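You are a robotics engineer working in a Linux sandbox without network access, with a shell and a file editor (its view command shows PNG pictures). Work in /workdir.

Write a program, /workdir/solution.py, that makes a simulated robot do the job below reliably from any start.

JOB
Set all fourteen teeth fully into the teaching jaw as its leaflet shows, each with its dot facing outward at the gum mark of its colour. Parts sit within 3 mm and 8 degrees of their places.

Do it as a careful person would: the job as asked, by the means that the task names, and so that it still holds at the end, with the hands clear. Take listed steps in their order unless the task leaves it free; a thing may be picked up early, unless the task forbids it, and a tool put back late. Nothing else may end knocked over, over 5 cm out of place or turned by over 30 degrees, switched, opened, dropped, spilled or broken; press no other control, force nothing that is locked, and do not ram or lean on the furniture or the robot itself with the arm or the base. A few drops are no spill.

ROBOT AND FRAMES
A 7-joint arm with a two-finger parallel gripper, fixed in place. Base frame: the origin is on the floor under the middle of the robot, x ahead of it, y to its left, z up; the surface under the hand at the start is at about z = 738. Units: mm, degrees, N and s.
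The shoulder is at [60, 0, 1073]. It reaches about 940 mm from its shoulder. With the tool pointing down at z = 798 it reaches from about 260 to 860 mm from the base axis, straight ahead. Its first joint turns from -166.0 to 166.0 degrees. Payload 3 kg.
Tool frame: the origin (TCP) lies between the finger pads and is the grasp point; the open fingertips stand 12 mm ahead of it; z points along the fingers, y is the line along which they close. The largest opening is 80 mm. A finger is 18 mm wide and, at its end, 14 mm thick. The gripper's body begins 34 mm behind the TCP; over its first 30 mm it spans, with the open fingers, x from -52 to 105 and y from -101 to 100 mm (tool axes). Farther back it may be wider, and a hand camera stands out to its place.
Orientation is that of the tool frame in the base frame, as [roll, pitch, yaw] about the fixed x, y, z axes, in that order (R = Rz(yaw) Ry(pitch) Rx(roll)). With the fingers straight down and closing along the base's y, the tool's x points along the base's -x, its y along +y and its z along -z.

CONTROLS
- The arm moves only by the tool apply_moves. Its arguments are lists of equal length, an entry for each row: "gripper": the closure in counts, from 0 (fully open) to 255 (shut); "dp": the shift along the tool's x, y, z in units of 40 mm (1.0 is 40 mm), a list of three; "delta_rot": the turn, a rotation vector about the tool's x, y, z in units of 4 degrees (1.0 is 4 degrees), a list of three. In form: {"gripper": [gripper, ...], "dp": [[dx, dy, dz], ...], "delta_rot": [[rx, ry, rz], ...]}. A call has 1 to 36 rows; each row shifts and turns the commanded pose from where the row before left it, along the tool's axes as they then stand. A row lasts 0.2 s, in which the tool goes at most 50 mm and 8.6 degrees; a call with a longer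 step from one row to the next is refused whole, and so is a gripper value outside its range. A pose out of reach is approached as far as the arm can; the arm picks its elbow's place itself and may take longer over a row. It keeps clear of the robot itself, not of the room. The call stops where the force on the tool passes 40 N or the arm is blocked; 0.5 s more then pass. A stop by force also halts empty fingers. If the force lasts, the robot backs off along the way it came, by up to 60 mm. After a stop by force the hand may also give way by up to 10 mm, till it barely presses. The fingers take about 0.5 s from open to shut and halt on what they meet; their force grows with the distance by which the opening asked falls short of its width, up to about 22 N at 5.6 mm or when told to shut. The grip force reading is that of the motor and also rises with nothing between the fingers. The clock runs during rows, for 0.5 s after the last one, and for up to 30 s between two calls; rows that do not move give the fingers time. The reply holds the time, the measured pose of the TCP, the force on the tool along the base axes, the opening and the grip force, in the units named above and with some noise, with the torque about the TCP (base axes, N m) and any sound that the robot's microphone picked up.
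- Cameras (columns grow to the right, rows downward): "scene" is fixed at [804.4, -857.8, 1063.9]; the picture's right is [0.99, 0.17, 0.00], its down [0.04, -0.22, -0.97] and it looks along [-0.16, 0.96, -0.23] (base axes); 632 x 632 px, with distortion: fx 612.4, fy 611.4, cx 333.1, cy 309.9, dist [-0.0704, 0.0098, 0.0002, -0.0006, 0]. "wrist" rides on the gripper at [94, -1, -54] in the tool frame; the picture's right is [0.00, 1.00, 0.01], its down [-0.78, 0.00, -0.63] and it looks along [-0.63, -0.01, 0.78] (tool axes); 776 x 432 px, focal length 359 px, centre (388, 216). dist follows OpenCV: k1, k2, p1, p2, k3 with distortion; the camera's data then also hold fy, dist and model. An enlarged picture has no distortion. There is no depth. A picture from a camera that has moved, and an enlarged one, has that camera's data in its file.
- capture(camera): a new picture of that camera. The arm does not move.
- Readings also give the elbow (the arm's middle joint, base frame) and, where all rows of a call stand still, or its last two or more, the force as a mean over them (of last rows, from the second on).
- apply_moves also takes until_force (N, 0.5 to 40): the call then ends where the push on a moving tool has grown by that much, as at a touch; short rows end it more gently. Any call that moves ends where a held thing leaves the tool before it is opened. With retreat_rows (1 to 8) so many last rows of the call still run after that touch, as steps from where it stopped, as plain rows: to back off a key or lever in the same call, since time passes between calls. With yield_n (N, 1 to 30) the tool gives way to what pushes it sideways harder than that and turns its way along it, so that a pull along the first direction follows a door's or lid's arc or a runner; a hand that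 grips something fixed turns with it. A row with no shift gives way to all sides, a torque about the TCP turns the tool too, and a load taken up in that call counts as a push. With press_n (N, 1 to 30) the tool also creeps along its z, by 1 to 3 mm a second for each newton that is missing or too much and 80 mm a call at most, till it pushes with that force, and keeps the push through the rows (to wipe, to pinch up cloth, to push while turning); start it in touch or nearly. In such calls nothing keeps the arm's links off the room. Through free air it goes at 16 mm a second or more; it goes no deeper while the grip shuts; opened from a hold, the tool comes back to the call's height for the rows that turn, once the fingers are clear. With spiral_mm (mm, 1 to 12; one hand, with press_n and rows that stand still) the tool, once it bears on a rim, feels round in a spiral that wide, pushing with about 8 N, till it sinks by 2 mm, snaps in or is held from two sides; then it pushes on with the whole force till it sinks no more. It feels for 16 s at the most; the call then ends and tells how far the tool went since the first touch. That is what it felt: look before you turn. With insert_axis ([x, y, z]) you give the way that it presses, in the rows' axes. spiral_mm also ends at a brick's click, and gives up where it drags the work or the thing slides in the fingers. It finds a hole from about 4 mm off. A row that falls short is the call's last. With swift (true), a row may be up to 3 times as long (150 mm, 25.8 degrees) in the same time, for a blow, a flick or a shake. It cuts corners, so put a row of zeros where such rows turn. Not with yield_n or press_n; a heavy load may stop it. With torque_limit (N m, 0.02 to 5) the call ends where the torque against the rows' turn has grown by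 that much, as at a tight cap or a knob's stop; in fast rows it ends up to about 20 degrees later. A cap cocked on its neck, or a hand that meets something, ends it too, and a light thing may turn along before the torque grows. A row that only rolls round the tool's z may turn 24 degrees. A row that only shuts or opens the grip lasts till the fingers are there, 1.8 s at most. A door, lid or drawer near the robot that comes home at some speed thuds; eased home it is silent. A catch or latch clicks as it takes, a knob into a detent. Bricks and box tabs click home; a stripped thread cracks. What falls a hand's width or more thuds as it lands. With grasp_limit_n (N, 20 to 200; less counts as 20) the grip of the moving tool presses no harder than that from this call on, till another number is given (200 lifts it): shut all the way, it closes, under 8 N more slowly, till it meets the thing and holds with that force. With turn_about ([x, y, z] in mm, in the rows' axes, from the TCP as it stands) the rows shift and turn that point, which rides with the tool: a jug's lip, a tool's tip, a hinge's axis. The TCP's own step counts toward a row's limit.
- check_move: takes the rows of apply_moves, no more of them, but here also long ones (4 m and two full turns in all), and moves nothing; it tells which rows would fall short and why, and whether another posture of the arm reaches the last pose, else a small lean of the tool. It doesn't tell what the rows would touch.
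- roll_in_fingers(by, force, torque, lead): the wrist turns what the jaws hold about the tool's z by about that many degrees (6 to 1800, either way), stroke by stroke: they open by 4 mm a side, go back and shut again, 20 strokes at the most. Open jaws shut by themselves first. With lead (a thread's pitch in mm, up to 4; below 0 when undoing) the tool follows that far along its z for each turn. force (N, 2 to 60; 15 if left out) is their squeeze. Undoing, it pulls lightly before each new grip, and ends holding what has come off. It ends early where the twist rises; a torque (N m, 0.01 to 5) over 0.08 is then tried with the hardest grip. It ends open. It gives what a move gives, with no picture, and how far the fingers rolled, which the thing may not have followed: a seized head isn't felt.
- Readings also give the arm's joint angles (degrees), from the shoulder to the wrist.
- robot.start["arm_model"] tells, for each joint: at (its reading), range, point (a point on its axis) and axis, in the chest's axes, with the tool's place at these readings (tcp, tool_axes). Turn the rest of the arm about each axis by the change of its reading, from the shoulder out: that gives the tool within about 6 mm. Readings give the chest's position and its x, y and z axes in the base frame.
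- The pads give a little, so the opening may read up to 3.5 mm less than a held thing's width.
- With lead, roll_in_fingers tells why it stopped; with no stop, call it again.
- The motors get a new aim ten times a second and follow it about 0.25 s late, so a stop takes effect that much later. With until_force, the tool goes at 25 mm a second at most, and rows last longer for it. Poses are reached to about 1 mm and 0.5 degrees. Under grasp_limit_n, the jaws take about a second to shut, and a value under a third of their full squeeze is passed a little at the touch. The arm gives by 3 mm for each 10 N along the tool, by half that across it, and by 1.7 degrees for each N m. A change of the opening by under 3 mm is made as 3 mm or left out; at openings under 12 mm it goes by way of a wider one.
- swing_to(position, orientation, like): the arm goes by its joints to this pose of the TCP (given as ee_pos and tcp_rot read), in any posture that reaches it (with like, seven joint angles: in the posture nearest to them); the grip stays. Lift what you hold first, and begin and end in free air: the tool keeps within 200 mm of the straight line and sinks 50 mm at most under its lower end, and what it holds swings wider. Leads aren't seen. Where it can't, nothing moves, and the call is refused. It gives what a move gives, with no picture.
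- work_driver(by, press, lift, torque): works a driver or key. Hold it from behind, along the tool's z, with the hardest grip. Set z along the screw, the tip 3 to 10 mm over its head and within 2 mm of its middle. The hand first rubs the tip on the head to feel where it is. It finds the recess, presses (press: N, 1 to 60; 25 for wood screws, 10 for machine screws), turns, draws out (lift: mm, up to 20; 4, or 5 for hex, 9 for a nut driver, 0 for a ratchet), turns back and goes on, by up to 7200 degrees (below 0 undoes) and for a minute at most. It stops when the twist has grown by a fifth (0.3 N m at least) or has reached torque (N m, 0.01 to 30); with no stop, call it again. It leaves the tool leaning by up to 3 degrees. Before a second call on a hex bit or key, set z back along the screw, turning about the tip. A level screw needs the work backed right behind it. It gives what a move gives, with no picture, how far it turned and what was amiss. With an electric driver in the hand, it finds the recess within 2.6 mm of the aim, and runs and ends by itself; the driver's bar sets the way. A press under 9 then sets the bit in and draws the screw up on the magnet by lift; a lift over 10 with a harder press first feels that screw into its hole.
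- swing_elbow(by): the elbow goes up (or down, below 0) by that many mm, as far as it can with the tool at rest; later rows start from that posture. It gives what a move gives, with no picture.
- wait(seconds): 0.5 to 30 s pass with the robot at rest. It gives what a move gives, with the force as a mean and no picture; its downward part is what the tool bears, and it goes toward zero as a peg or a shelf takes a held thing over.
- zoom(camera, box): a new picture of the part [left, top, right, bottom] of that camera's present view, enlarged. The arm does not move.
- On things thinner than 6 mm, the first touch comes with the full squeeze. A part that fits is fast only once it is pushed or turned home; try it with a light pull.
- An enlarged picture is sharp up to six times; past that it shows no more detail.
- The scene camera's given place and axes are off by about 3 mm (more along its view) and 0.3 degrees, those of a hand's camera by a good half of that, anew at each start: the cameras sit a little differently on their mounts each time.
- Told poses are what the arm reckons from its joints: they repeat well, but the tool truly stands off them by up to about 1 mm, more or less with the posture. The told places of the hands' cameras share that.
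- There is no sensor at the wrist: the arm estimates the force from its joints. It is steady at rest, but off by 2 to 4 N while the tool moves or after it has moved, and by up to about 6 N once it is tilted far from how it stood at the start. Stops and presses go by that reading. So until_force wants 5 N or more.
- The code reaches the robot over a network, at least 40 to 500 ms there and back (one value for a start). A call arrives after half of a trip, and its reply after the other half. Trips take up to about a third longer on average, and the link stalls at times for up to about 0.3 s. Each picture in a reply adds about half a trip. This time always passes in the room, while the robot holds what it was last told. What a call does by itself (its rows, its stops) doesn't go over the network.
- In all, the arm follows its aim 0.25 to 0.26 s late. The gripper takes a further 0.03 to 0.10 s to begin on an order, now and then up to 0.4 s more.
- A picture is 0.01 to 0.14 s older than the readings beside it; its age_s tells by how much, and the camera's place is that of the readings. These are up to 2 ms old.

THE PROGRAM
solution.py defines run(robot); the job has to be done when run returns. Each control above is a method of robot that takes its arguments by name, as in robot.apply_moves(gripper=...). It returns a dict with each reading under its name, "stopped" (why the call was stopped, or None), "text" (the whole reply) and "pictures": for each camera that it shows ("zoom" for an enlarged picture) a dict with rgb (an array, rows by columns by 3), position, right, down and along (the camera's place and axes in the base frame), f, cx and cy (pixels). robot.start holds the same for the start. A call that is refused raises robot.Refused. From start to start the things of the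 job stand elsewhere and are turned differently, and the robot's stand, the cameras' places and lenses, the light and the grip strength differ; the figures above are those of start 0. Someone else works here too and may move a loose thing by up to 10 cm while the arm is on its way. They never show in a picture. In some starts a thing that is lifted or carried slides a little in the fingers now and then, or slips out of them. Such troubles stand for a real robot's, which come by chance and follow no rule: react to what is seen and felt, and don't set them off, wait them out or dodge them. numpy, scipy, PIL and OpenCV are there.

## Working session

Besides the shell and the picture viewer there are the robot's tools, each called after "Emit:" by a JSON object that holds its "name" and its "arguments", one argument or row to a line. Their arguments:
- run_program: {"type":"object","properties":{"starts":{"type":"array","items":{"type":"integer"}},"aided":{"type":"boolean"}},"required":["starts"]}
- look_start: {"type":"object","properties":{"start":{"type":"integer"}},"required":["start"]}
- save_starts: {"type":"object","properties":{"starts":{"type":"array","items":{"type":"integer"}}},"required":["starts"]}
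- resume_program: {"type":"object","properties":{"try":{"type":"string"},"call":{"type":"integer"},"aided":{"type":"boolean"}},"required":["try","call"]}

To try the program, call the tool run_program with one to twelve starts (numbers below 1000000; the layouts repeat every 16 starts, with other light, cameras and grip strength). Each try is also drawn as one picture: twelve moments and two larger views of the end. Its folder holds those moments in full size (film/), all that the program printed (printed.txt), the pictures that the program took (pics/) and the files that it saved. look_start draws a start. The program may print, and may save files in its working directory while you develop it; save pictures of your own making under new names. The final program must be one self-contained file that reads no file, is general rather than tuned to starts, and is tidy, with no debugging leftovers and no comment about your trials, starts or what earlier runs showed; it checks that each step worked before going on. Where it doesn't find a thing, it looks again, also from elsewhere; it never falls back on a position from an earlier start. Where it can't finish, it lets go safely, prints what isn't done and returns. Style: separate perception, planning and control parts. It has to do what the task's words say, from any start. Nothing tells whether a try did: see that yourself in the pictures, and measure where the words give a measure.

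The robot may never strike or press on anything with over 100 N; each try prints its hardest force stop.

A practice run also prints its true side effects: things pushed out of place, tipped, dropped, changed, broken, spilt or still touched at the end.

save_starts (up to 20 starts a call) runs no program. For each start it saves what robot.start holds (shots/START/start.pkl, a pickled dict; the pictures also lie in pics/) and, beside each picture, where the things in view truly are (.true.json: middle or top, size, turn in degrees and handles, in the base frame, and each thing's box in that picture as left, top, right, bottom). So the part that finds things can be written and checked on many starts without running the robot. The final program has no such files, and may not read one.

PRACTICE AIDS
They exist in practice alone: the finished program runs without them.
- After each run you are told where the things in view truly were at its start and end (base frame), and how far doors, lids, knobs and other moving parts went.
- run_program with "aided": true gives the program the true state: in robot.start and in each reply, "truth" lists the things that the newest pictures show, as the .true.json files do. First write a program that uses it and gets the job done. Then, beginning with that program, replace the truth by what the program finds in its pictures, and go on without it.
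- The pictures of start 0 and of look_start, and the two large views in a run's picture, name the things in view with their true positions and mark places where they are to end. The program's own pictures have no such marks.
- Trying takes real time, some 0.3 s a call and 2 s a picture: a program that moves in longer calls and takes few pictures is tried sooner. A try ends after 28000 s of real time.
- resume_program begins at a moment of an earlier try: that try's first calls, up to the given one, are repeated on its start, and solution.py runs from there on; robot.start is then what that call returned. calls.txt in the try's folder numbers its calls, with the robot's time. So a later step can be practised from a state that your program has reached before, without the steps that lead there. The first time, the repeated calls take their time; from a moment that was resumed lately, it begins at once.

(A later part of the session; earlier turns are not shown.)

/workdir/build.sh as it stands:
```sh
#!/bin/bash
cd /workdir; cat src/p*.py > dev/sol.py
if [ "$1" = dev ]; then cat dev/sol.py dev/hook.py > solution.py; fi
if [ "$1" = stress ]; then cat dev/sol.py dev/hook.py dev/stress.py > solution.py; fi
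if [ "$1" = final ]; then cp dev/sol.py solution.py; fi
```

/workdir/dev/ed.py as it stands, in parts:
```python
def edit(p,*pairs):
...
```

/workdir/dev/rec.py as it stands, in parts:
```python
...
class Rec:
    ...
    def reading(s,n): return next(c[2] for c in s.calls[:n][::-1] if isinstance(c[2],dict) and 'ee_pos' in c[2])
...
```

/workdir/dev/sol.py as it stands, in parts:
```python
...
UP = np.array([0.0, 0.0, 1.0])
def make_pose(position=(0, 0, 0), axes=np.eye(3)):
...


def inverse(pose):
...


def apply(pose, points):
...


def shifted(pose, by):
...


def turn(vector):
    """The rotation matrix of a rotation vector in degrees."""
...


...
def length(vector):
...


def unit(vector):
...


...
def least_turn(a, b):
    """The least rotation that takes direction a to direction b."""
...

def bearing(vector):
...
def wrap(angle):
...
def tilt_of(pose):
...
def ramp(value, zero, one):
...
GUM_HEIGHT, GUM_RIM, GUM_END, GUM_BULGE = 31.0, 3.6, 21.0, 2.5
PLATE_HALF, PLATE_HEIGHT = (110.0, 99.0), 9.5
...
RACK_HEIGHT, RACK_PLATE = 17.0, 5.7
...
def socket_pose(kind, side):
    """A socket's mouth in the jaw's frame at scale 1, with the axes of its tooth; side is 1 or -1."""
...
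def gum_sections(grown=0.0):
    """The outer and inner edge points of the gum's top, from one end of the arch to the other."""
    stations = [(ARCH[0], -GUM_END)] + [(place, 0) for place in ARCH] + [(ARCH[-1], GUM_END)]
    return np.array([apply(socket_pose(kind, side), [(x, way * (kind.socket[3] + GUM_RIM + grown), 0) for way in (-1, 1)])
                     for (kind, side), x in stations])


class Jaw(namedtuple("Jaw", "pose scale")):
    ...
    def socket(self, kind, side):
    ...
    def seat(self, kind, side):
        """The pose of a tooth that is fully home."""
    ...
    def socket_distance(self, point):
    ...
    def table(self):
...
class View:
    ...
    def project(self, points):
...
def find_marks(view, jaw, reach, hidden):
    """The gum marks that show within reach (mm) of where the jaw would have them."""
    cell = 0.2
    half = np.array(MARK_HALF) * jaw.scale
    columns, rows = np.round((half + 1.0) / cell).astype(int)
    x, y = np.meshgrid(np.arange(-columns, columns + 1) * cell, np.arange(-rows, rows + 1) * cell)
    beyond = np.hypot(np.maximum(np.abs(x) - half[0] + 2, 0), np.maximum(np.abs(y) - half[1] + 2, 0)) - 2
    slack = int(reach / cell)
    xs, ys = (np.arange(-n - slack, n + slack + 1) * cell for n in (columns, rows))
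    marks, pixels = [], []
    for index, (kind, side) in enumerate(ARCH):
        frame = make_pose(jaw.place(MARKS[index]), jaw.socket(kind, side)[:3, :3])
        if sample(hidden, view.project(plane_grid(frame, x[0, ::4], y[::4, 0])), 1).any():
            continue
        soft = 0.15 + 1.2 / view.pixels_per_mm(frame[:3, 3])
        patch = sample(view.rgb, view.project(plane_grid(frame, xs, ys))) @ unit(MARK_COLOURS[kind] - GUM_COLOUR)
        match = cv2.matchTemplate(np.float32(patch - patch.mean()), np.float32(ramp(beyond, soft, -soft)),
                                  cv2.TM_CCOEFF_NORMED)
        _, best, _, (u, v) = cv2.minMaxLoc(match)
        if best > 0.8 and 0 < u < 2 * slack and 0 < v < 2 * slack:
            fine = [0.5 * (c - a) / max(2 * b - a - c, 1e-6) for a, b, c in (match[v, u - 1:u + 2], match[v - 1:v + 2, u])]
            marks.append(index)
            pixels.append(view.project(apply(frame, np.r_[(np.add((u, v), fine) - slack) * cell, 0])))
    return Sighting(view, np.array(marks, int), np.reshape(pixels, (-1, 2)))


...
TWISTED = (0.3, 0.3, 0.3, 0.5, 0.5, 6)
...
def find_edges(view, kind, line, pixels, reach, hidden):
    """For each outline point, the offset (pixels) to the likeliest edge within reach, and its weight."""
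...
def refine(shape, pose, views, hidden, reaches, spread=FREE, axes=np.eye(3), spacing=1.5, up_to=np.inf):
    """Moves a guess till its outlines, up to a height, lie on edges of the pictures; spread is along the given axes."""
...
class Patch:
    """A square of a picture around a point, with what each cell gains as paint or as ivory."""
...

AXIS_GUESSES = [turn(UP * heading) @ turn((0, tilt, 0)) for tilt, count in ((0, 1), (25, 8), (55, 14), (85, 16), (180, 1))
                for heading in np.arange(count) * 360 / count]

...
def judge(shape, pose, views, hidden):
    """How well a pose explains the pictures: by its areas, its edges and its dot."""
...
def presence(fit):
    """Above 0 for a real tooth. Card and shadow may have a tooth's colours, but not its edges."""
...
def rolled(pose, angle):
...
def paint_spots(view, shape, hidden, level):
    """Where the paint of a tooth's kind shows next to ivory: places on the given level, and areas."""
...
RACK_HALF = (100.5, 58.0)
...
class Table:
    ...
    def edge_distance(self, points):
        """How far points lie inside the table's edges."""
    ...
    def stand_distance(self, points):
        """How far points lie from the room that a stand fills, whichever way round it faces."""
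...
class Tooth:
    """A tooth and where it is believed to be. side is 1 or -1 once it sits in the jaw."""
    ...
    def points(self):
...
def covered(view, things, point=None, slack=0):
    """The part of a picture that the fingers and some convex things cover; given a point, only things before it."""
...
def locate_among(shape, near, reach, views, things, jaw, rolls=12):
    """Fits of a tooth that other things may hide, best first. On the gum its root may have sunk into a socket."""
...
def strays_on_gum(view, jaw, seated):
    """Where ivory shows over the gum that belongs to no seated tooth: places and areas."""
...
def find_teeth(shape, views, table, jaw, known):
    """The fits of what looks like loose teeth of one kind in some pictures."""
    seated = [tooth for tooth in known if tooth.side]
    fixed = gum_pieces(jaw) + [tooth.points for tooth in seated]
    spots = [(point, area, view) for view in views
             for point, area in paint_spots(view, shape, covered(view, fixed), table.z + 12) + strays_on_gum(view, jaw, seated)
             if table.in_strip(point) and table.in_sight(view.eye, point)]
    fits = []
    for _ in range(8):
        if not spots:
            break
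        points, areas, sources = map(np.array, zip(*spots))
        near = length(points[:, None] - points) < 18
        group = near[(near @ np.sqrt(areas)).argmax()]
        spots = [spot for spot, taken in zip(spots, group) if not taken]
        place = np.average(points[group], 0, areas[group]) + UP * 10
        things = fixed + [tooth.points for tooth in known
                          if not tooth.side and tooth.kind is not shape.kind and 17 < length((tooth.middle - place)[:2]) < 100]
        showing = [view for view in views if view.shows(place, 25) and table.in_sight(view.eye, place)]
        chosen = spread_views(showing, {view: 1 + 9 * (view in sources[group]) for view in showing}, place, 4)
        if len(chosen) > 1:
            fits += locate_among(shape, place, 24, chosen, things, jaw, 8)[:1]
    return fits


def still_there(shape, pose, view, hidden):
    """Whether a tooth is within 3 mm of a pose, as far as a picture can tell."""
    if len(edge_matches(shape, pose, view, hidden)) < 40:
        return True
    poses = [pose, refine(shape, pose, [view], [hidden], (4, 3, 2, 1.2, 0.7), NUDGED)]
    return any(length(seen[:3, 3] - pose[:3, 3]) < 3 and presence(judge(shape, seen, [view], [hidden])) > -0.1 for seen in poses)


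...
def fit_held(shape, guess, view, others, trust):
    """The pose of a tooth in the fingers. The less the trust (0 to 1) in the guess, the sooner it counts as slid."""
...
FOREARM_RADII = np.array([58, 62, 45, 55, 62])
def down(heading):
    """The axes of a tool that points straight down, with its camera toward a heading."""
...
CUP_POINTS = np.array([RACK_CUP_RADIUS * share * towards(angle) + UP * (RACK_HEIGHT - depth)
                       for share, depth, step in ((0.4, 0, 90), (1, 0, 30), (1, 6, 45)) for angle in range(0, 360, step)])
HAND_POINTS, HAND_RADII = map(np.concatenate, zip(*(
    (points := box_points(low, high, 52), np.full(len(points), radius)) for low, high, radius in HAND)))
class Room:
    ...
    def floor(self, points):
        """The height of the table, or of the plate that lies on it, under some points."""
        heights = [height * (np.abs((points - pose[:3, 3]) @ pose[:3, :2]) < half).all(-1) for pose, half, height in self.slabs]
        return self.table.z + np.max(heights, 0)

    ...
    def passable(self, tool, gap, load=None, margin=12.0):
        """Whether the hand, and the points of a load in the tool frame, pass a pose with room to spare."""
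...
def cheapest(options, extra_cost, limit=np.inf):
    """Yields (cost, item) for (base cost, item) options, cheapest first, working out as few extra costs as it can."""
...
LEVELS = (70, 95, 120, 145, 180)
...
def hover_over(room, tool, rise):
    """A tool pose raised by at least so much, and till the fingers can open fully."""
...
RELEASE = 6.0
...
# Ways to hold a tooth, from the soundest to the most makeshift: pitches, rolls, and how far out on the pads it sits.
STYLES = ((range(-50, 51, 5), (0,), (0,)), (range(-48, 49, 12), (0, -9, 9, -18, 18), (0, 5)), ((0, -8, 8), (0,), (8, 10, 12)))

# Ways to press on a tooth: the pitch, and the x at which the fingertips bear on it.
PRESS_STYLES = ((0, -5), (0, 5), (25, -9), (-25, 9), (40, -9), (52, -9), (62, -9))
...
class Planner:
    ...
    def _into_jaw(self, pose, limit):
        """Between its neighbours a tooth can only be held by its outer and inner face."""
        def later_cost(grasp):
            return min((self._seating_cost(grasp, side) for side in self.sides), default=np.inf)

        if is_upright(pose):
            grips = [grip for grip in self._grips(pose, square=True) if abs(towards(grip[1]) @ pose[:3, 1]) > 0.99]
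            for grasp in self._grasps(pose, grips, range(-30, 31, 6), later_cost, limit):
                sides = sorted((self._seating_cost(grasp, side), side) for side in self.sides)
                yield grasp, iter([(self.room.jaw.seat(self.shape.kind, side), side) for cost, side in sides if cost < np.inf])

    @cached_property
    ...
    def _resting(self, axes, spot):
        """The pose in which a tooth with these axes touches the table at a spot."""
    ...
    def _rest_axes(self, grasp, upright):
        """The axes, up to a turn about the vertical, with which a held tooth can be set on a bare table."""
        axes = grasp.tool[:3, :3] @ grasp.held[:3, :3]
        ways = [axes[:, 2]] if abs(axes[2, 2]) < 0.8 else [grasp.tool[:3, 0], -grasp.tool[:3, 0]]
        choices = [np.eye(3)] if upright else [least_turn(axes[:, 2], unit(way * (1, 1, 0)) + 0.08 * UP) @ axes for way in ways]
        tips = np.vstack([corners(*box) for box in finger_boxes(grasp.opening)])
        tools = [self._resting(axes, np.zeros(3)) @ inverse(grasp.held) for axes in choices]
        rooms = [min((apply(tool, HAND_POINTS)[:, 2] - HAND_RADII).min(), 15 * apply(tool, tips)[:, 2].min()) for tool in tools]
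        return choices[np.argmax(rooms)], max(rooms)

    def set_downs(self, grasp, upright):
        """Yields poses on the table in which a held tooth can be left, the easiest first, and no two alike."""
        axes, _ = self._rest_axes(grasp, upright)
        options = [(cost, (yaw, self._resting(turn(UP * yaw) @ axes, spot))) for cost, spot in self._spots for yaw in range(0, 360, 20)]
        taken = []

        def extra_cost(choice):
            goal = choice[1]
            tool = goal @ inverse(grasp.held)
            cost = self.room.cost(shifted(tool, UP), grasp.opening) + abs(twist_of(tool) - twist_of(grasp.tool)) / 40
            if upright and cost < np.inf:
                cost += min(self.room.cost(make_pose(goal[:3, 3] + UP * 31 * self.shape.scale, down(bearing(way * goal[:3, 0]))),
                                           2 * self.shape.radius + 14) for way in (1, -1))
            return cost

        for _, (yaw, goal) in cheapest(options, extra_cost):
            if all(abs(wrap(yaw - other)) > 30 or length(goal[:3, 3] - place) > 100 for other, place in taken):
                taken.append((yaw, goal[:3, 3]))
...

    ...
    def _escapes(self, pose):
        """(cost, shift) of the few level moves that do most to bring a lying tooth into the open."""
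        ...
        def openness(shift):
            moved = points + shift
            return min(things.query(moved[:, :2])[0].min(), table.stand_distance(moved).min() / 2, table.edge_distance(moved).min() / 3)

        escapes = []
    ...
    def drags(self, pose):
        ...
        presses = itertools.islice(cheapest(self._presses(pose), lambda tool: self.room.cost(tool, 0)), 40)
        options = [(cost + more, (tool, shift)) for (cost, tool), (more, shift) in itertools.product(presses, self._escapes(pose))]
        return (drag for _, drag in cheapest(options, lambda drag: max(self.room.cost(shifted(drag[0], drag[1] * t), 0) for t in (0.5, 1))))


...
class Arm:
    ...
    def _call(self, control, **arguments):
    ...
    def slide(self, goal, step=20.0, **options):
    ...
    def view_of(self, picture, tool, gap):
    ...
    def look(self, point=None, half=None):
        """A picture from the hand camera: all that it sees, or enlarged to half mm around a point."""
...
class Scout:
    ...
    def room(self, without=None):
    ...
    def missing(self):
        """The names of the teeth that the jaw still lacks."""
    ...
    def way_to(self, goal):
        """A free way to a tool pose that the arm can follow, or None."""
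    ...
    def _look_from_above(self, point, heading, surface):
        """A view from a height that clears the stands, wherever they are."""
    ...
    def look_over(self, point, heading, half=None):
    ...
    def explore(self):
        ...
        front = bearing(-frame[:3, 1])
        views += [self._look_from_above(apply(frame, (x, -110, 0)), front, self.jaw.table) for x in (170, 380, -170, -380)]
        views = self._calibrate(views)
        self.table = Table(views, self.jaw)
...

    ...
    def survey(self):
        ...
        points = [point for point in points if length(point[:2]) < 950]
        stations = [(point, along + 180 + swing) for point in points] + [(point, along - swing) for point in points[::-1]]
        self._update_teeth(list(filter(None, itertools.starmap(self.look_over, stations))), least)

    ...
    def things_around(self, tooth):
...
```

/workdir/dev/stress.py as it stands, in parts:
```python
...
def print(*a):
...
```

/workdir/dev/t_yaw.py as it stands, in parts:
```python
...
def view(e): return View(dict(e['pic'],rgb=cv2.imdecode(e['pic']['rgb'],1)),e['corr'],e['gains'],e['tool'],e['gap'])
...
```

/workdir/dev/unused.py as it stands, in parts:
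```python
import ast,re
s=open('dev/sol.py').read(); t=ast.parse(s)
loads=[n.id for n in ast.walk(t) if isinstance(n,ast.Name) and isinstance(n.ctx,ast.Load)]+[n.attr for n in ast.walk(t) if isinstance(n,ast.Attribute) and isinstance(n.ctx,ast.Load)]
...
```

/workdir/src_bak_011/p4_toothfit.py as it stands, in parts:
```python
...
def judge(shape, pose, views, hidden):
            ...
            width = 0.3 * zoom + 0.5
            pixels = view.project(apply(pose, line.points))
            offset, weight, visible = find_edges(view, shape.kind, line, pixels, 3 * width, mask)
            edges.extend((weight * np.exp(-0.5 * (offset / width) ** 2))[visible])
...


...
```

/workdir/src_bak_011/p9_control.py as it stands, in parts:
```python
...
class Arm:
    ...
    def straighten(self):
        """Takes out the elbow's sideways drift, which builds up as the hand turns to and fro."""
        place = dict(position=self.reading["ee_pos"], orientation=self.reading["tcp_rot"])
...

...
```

```bash
cd /workdir && export OMP_NUM_THREADS=1 && cp -r src src_bak_017 && cp /tmp/a.txt /tmp/a_before.txt && cp /tmp/b.txt /tmp/b_before.txt && python - <<'EOF'
import glob
L=open('dev/sol.py').read().split('\n')
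R={
251:'''    return np.array([apply(socket_pose(kind, side),
                           [(x, way * (kind.socket[3] + GUM_RIM + grown), 0) for way in (-1, 1)])''',
394:'''            vivid = ramp(saturation, 0.42, 0.6) * ramp(value / self.exposure, 16, 30)
            self._paints[kind.name] = ramp(astray, 5, 0) * vivid''',
470:'''            fine = [0.5 * (c - a) / max(2 * b - a - c, 1e-6)
                    for a, b, c in (match[v, u - 1:u + 2], match[v - 1:v + 2, u])]''',
694:'''AXIS_GUESSES = [turn(UP * heading) @ turn((0, tilt, 0))
                for tilt, count in ((0, 1), (25, 8), (55, 14), (85, 16), (180, 1))''',
699:'''    """The likeliest poses of a tooth within reach of a point, and the likeliest that lie flat on the floor."""''',
700:'''    half = 0.6 * shape.height + reach
    patches = [Patch(view, shape.kind, near, half, 1.0, mask) for view, mask in zip(views, hidden)]''',
735:'''    pixels = view.project(apply(pose, line.points))
    offset, weight, visible = find_edges(view, shape.kind, line, pixels, 3 * width, hidden)''',
877:'''        plate = np.multiply(PLATE_HALF, jaw.scale) + 4
        on_plate = (np.abs(apply(inverse(jaw.pose), self.grid)[..., :2]) < plate).all(-1)''',
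1036:'''             for point, area in (paint_spots(view, shape, covered(view, fixed), table.z + 12)
                                 + strays_on_gum(view, jaw, seated))''',
1048:'''                          if not tooth.side and tooth.kind is not shape.kind
                          and 17 < length((tooth.middle - place)[:2]) < 100]''',
1061:'''    return any(length(seen[:3, 3] - pose[:3, 3]) < 3 and presence(judge(shape, seen, [view], [hidden])) > -0.1
               for seen in poses)''',
1068:'''        reaches = 1.5, 1, 0.7, 0.5, 0.5
        pose = refine(shape, rolled(guess, angle), [view], [hidden], reaches, TWISTED, guess[:3, :3], 0.3, top)''',
1080:'''    swings = np.vstack([np.zeros(3), 20 * np.eye(3), -20 * np.eye(3)])
    for swing, (x, z) in itertools.product(swings, ((0, 0), (4, 4), (-4, -4))):''',
1252:'''                       for share, depth, step in ((0.4, 0, 90), (1, 0, 30), (1, 6, 45))
                       for angle in range(0, 360, step)])''',
1263:'''        base = shifted(jaw.pose, -UP * GUM_HEIGHT * scale)
        self.slabs = [(base, np.multiply(PLATE_HALF, scale), PLATE_HEIGHT * scale)]''',
1265:'''            thickness = RACK_HEIGHT if rack.overturned else RACK_PLATE
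            self.slabs.append((rack.pose, np.multiply(RACK_HALF, scale), thickness * scale))''',
1272:'''        heights = [height * (np.abs((points - pose[:3, 3]) @ pose[:3, :2]) < half).all(-1)
                   for pose, half, height in self.slabs]''',
1297:'''        gaps = things, balls[:, 2] - self.floor(balls), self.table.stand_distance(balls) + 8
        return (np.min(gaps, 0) - FOREARM_RADII).min()''',
1360:'''        while (height > room.table.z + LEVELS[0] + 5
               and room.passable(shifted(pose, UP * (height - 10 - pose[2, 3])), gap, load, 16)):''',
1400:'''    choices = itertools.product(range(-160, 181, 20), (47, 36, 58, 24), (0, 18, 34), (0, 25, -25))
    for swing, slope, lean, skew in choices:''',
1448:'''STYLES = ((range(-50, 51, 5), (0,), (0,)),
          (range(-48, 49, 12), (0, -9, 9, -18, 18), (0, 5)),
          ((0, -8, 8), (0,), (8, 10, 12)))''',
1488:'''                heights = STANDING_GRIPS if pose[2, 2] > 0.8 else LYING_GRIPS''',
1537:'''        cost = self.room.cost(seat @ inverse(grasp.held), grasp.width + RELEASE, snug=True)
        return cost + 4 * toward_teeth + 6 * across_jaw''',
1548:'''                yield grasp, iter([(self.room.jaw.seat(self.shape.kind, side), side)
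                                   for cost, side in sides if cost < np.inf])''',
1579:'''        lying = [least_turn(axes[:, 2], unit(way * (1, 1, 0)) + 0.08 * UP) @ axes for way in ways if not upright]
        choices = lying or [np.eye(3)]''',
1582:'''        rooms = [min((apply(tool, HAND_POINTS)[:, 2] - HAND_RADII).min(), 15 * apply(tool, tips)[:, 2].min())
                 for tool in tools]''',
1588:'''        options = [(cost, (yaw, self._resting(turn(UP * yaw) @ axes, spot)))
                   for cost, spot in self._spots for yaw in range(0, 360, 20)]''',
1596:'''                grip = goal[:3, 3] + UP * 31 * self.shape.scale
                cost += min(self.room.cost(make_pose(grip, down(bearing(way * goal[:3, 0]))),''',
1628:'''            return min(things.query(moved[:, :2])[0].min(), table.stand_distance(moved).min() / 2,
                       table.edge_distance(moved).min() / 3)''',
1633:'''            stays_free = min(course) > min(course[0], 4) - 1 and course[2] > min(course[0] + 0.5, 2)
            if stays_free and course[-1] > course[0] + 3:''',
1641:'''        root, crown = shape.root.points * (1, 1, 0) + UP * 7, shape.points * (1, 1, 0) + UP * 29 * shape.scale
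        for cost, section in ((0, root), (25, crown)):''',
1653:'''        options = [(cost + more, (tool, shift))
                   for (cost, tool), (more, shift) in itertools.product(presses, self._escapes(pose))]''',
1654:'''
        def extra_cost(drag):
            tool, shift = drag
            return max(self.room.cost(shifted(tool, shift * share), 0) for share in (0.5, 1))

        return (drag for _, drag in cheapest(options, extra_cost))''',
1680:'''        axes = Rotation.from_euler("xyz", self.reading["tcp_rot"], degrees=True).as_matrix()
        return make_pose(self.reading["ee_pos"], axes)''',
1749:'''        """Takes out the elbow's sideways drift, which builds up as the hand turns to and fro."""''',
1770:'''        picture = self._call(self.robot.zoom, camera="wrist", box=box)["pictures"]["zoom"]
        return self.view_of(picture, self.pose, self.gap)''',
1886:'''        views += [self._look_from_above(apply(frame, (x, -110, 0)), front, self.jaw.table)
                  for x in (170, 380, -170, -380)]''',
1898:'''        fits.sort(key=lambda fit: -fit[0])
        found = [Tooth(shape, pose, doubtful=merit < 0.12) for merit, shape, pose in fits if merit > least]''',
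1918:'''        stations = [(point, along + 180 + swing) for point in points]
        stations += [(point, along - swing) for point in points[::-1]]''',
1927:'''        point = np.r_[point[:2], self.table.z + 20]
        views = [self.look_over(point, self.front + swing) for swing in (-80, -25, 30, 85)]''',
1940:'''            sameness = sum(max(70 - abs(wrap(heading - other)), 0) for other in taken)
            return abs(wrap(heading - facing)) + turning / 4 + 5 * sameness''',
1952:'''                reach = 27 if tooth.doubtful else 15
                fits = locate_among(tooth.shape, tooth.middle, reach, views, self.things_around(tooth), self.jaw)''',
2014:'''        """A way to above a tool pose at a tooth; None if there is none, or the fingertips failed at these places."""''',
2017:'''        rise = max(tooth.points[:, 2].max() + 27 - tool[2, 3], 25)
        return self.scout.way_to(hover_over(self.scout.room(), tool, rise))''',
2055:'''        """Brings the held tooth to a pose and sees how it sits; returns the tool's pose in the tooth's frame."""''',
2059:'''        view = arm.look(apply(guess, UP * tooth.shape.root_length), 30)
        tooth.pose = fit_held(tooth.shape, guess, view, scout.room().teeth, trust)''',
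2148:'''                missed = (arm.slide(shifted(tool, UP * 4), until_force=8)
                          and arm.slide(shifted(tool, -UP * 7), 1.5, until_force=6))
                if not missed:''',
2192:'''            off_gum = scout.jaw.socket_distance(tooth.middle) > 20
            return stuck, tooth.doubtful, off_gum, distance + 10 * tilt_of(tooth.pose)''',
2248:'''    missing = ", ".join(scout.missing())
    print(f"Not done; not in the jaw: {missing}." if missing else "All fourteen teeth are home.")''',
}
n=0
for p in sorted(glob.glob('src/p*.py')):
    ls=open(p).read().split('\n'); out=[]
    for i,l in enumerate(ls[:-1]):
        n+=1; assert l==L[n-1]; assert (n in R)==(len(l)>120),n
        out.append(R.get(n,l))
    open(p,'w').write('\n'.join(out)+'\n'+ls[-1])
import sys; sys.path.insert(0,'dev')
from ed import edit
edit('p8','''# Ways to press on a tooth''','''# The heights at which a tooth may be gripped, each after its cost.
STANDING_GRIPS = ((0, 28), (2, 31), (10, 34))
LYING_GRIPS = ((0, 28), (4, 24), (6, 32), (20, 17), (30, 9))

# Ways to press on a tooth''',
'''                heights = STANDING_GRIPS if pose[2, 2] > 0.8 else LYING_GRIPS
                for cost, height in heights:''','''                for cost, height in STANDING_GRIPS if pose[2, 2] > 0.8 else LYING_GRIPS:''')
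EOF
./build.sh; python dev/unused.py
(timeout 570 python dev/t_sim.py job 0 2 3 7 10 15 > /tmp/a.txt 2>&1 & (timeout 400 python dev/t_case.py 017_start3016:390 017_start3008:587 017_start3008:638; python dev/t_find.py 3020:1:290:301 3015:2:752:761) > /tmp/b.txt 2>&1; wait); diff <(sed 's/ [0-9]*s$//' /tmp/a.txt) <(sed 's/ [0-9]*s$//' /tmp/a_before.txt) && echo same; cut -c1-120 /tmp/b.txt
```

```text
2302 lines; >120: 0 max 120
same
017_start3016:390
    4
    large incisor [531. 245.] t88 NONE 25s
    DRAG [ 0. 16.] pitch 40
    large incisor [531. 261.] t88 h23 phi72 p+0 o+7 (10) -> [314. 348.] t85 p+0 (25) 18s
017_start3008:587
    4
    large incisor [712. 181.] t85 NONE 11s
    DRAG [-20. -20.] pitch -25
    large incisor [692. 161.] t85 h23 phi8 p-5 o+14 (13) -> [673. 113.] t85 p-4 (17) 2s
017_start3008:638
    4
    large incisor [663. 142.] t86 NONE 7s
    DRAG [ 14. -24.] pitch 0
    large incisor [677. 117.] t86 h28 phi80 p+0 o+14 (17) -> [577.  18.] t85 p+0 (14) 9s
3020:1:290:301 4 [696. 334. 740.] t86 y42 p+0.56 1s
3015:2:752:761 4 [506. 321. 777.] t0 y-111 p+0.06 2s
```

```bash
cd /workdir && ./build.sh final && grep -n "truth\|pickle\|open(" solution.py | head; tail -22 solution.py; cp -r src src_bak_018
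```

```text
        try:
            step()
            return True
        except SETBACKS as setback:
            print(f"Setback: {setback}.")
    return False


def run(robot):
    arm = Arm(robot)
    scout = Scout(arm)
    fitter = Fitter(arm, scout)
    if attempt(scout.explore, 3):
        attempt(scout.take_stock, 2)
        for _ in range(2):
            if scout.missing():
                for kind in KINDS:
                    fitter.fit_pair(kind)
                attempt(fitter.free_hand, 3)
                fitter.review()
    missing = ", ".join(scout.missing())
    print(f"Not done; not in the jaw: {missing}." if missing else "All fourteen teeth are home.")
```

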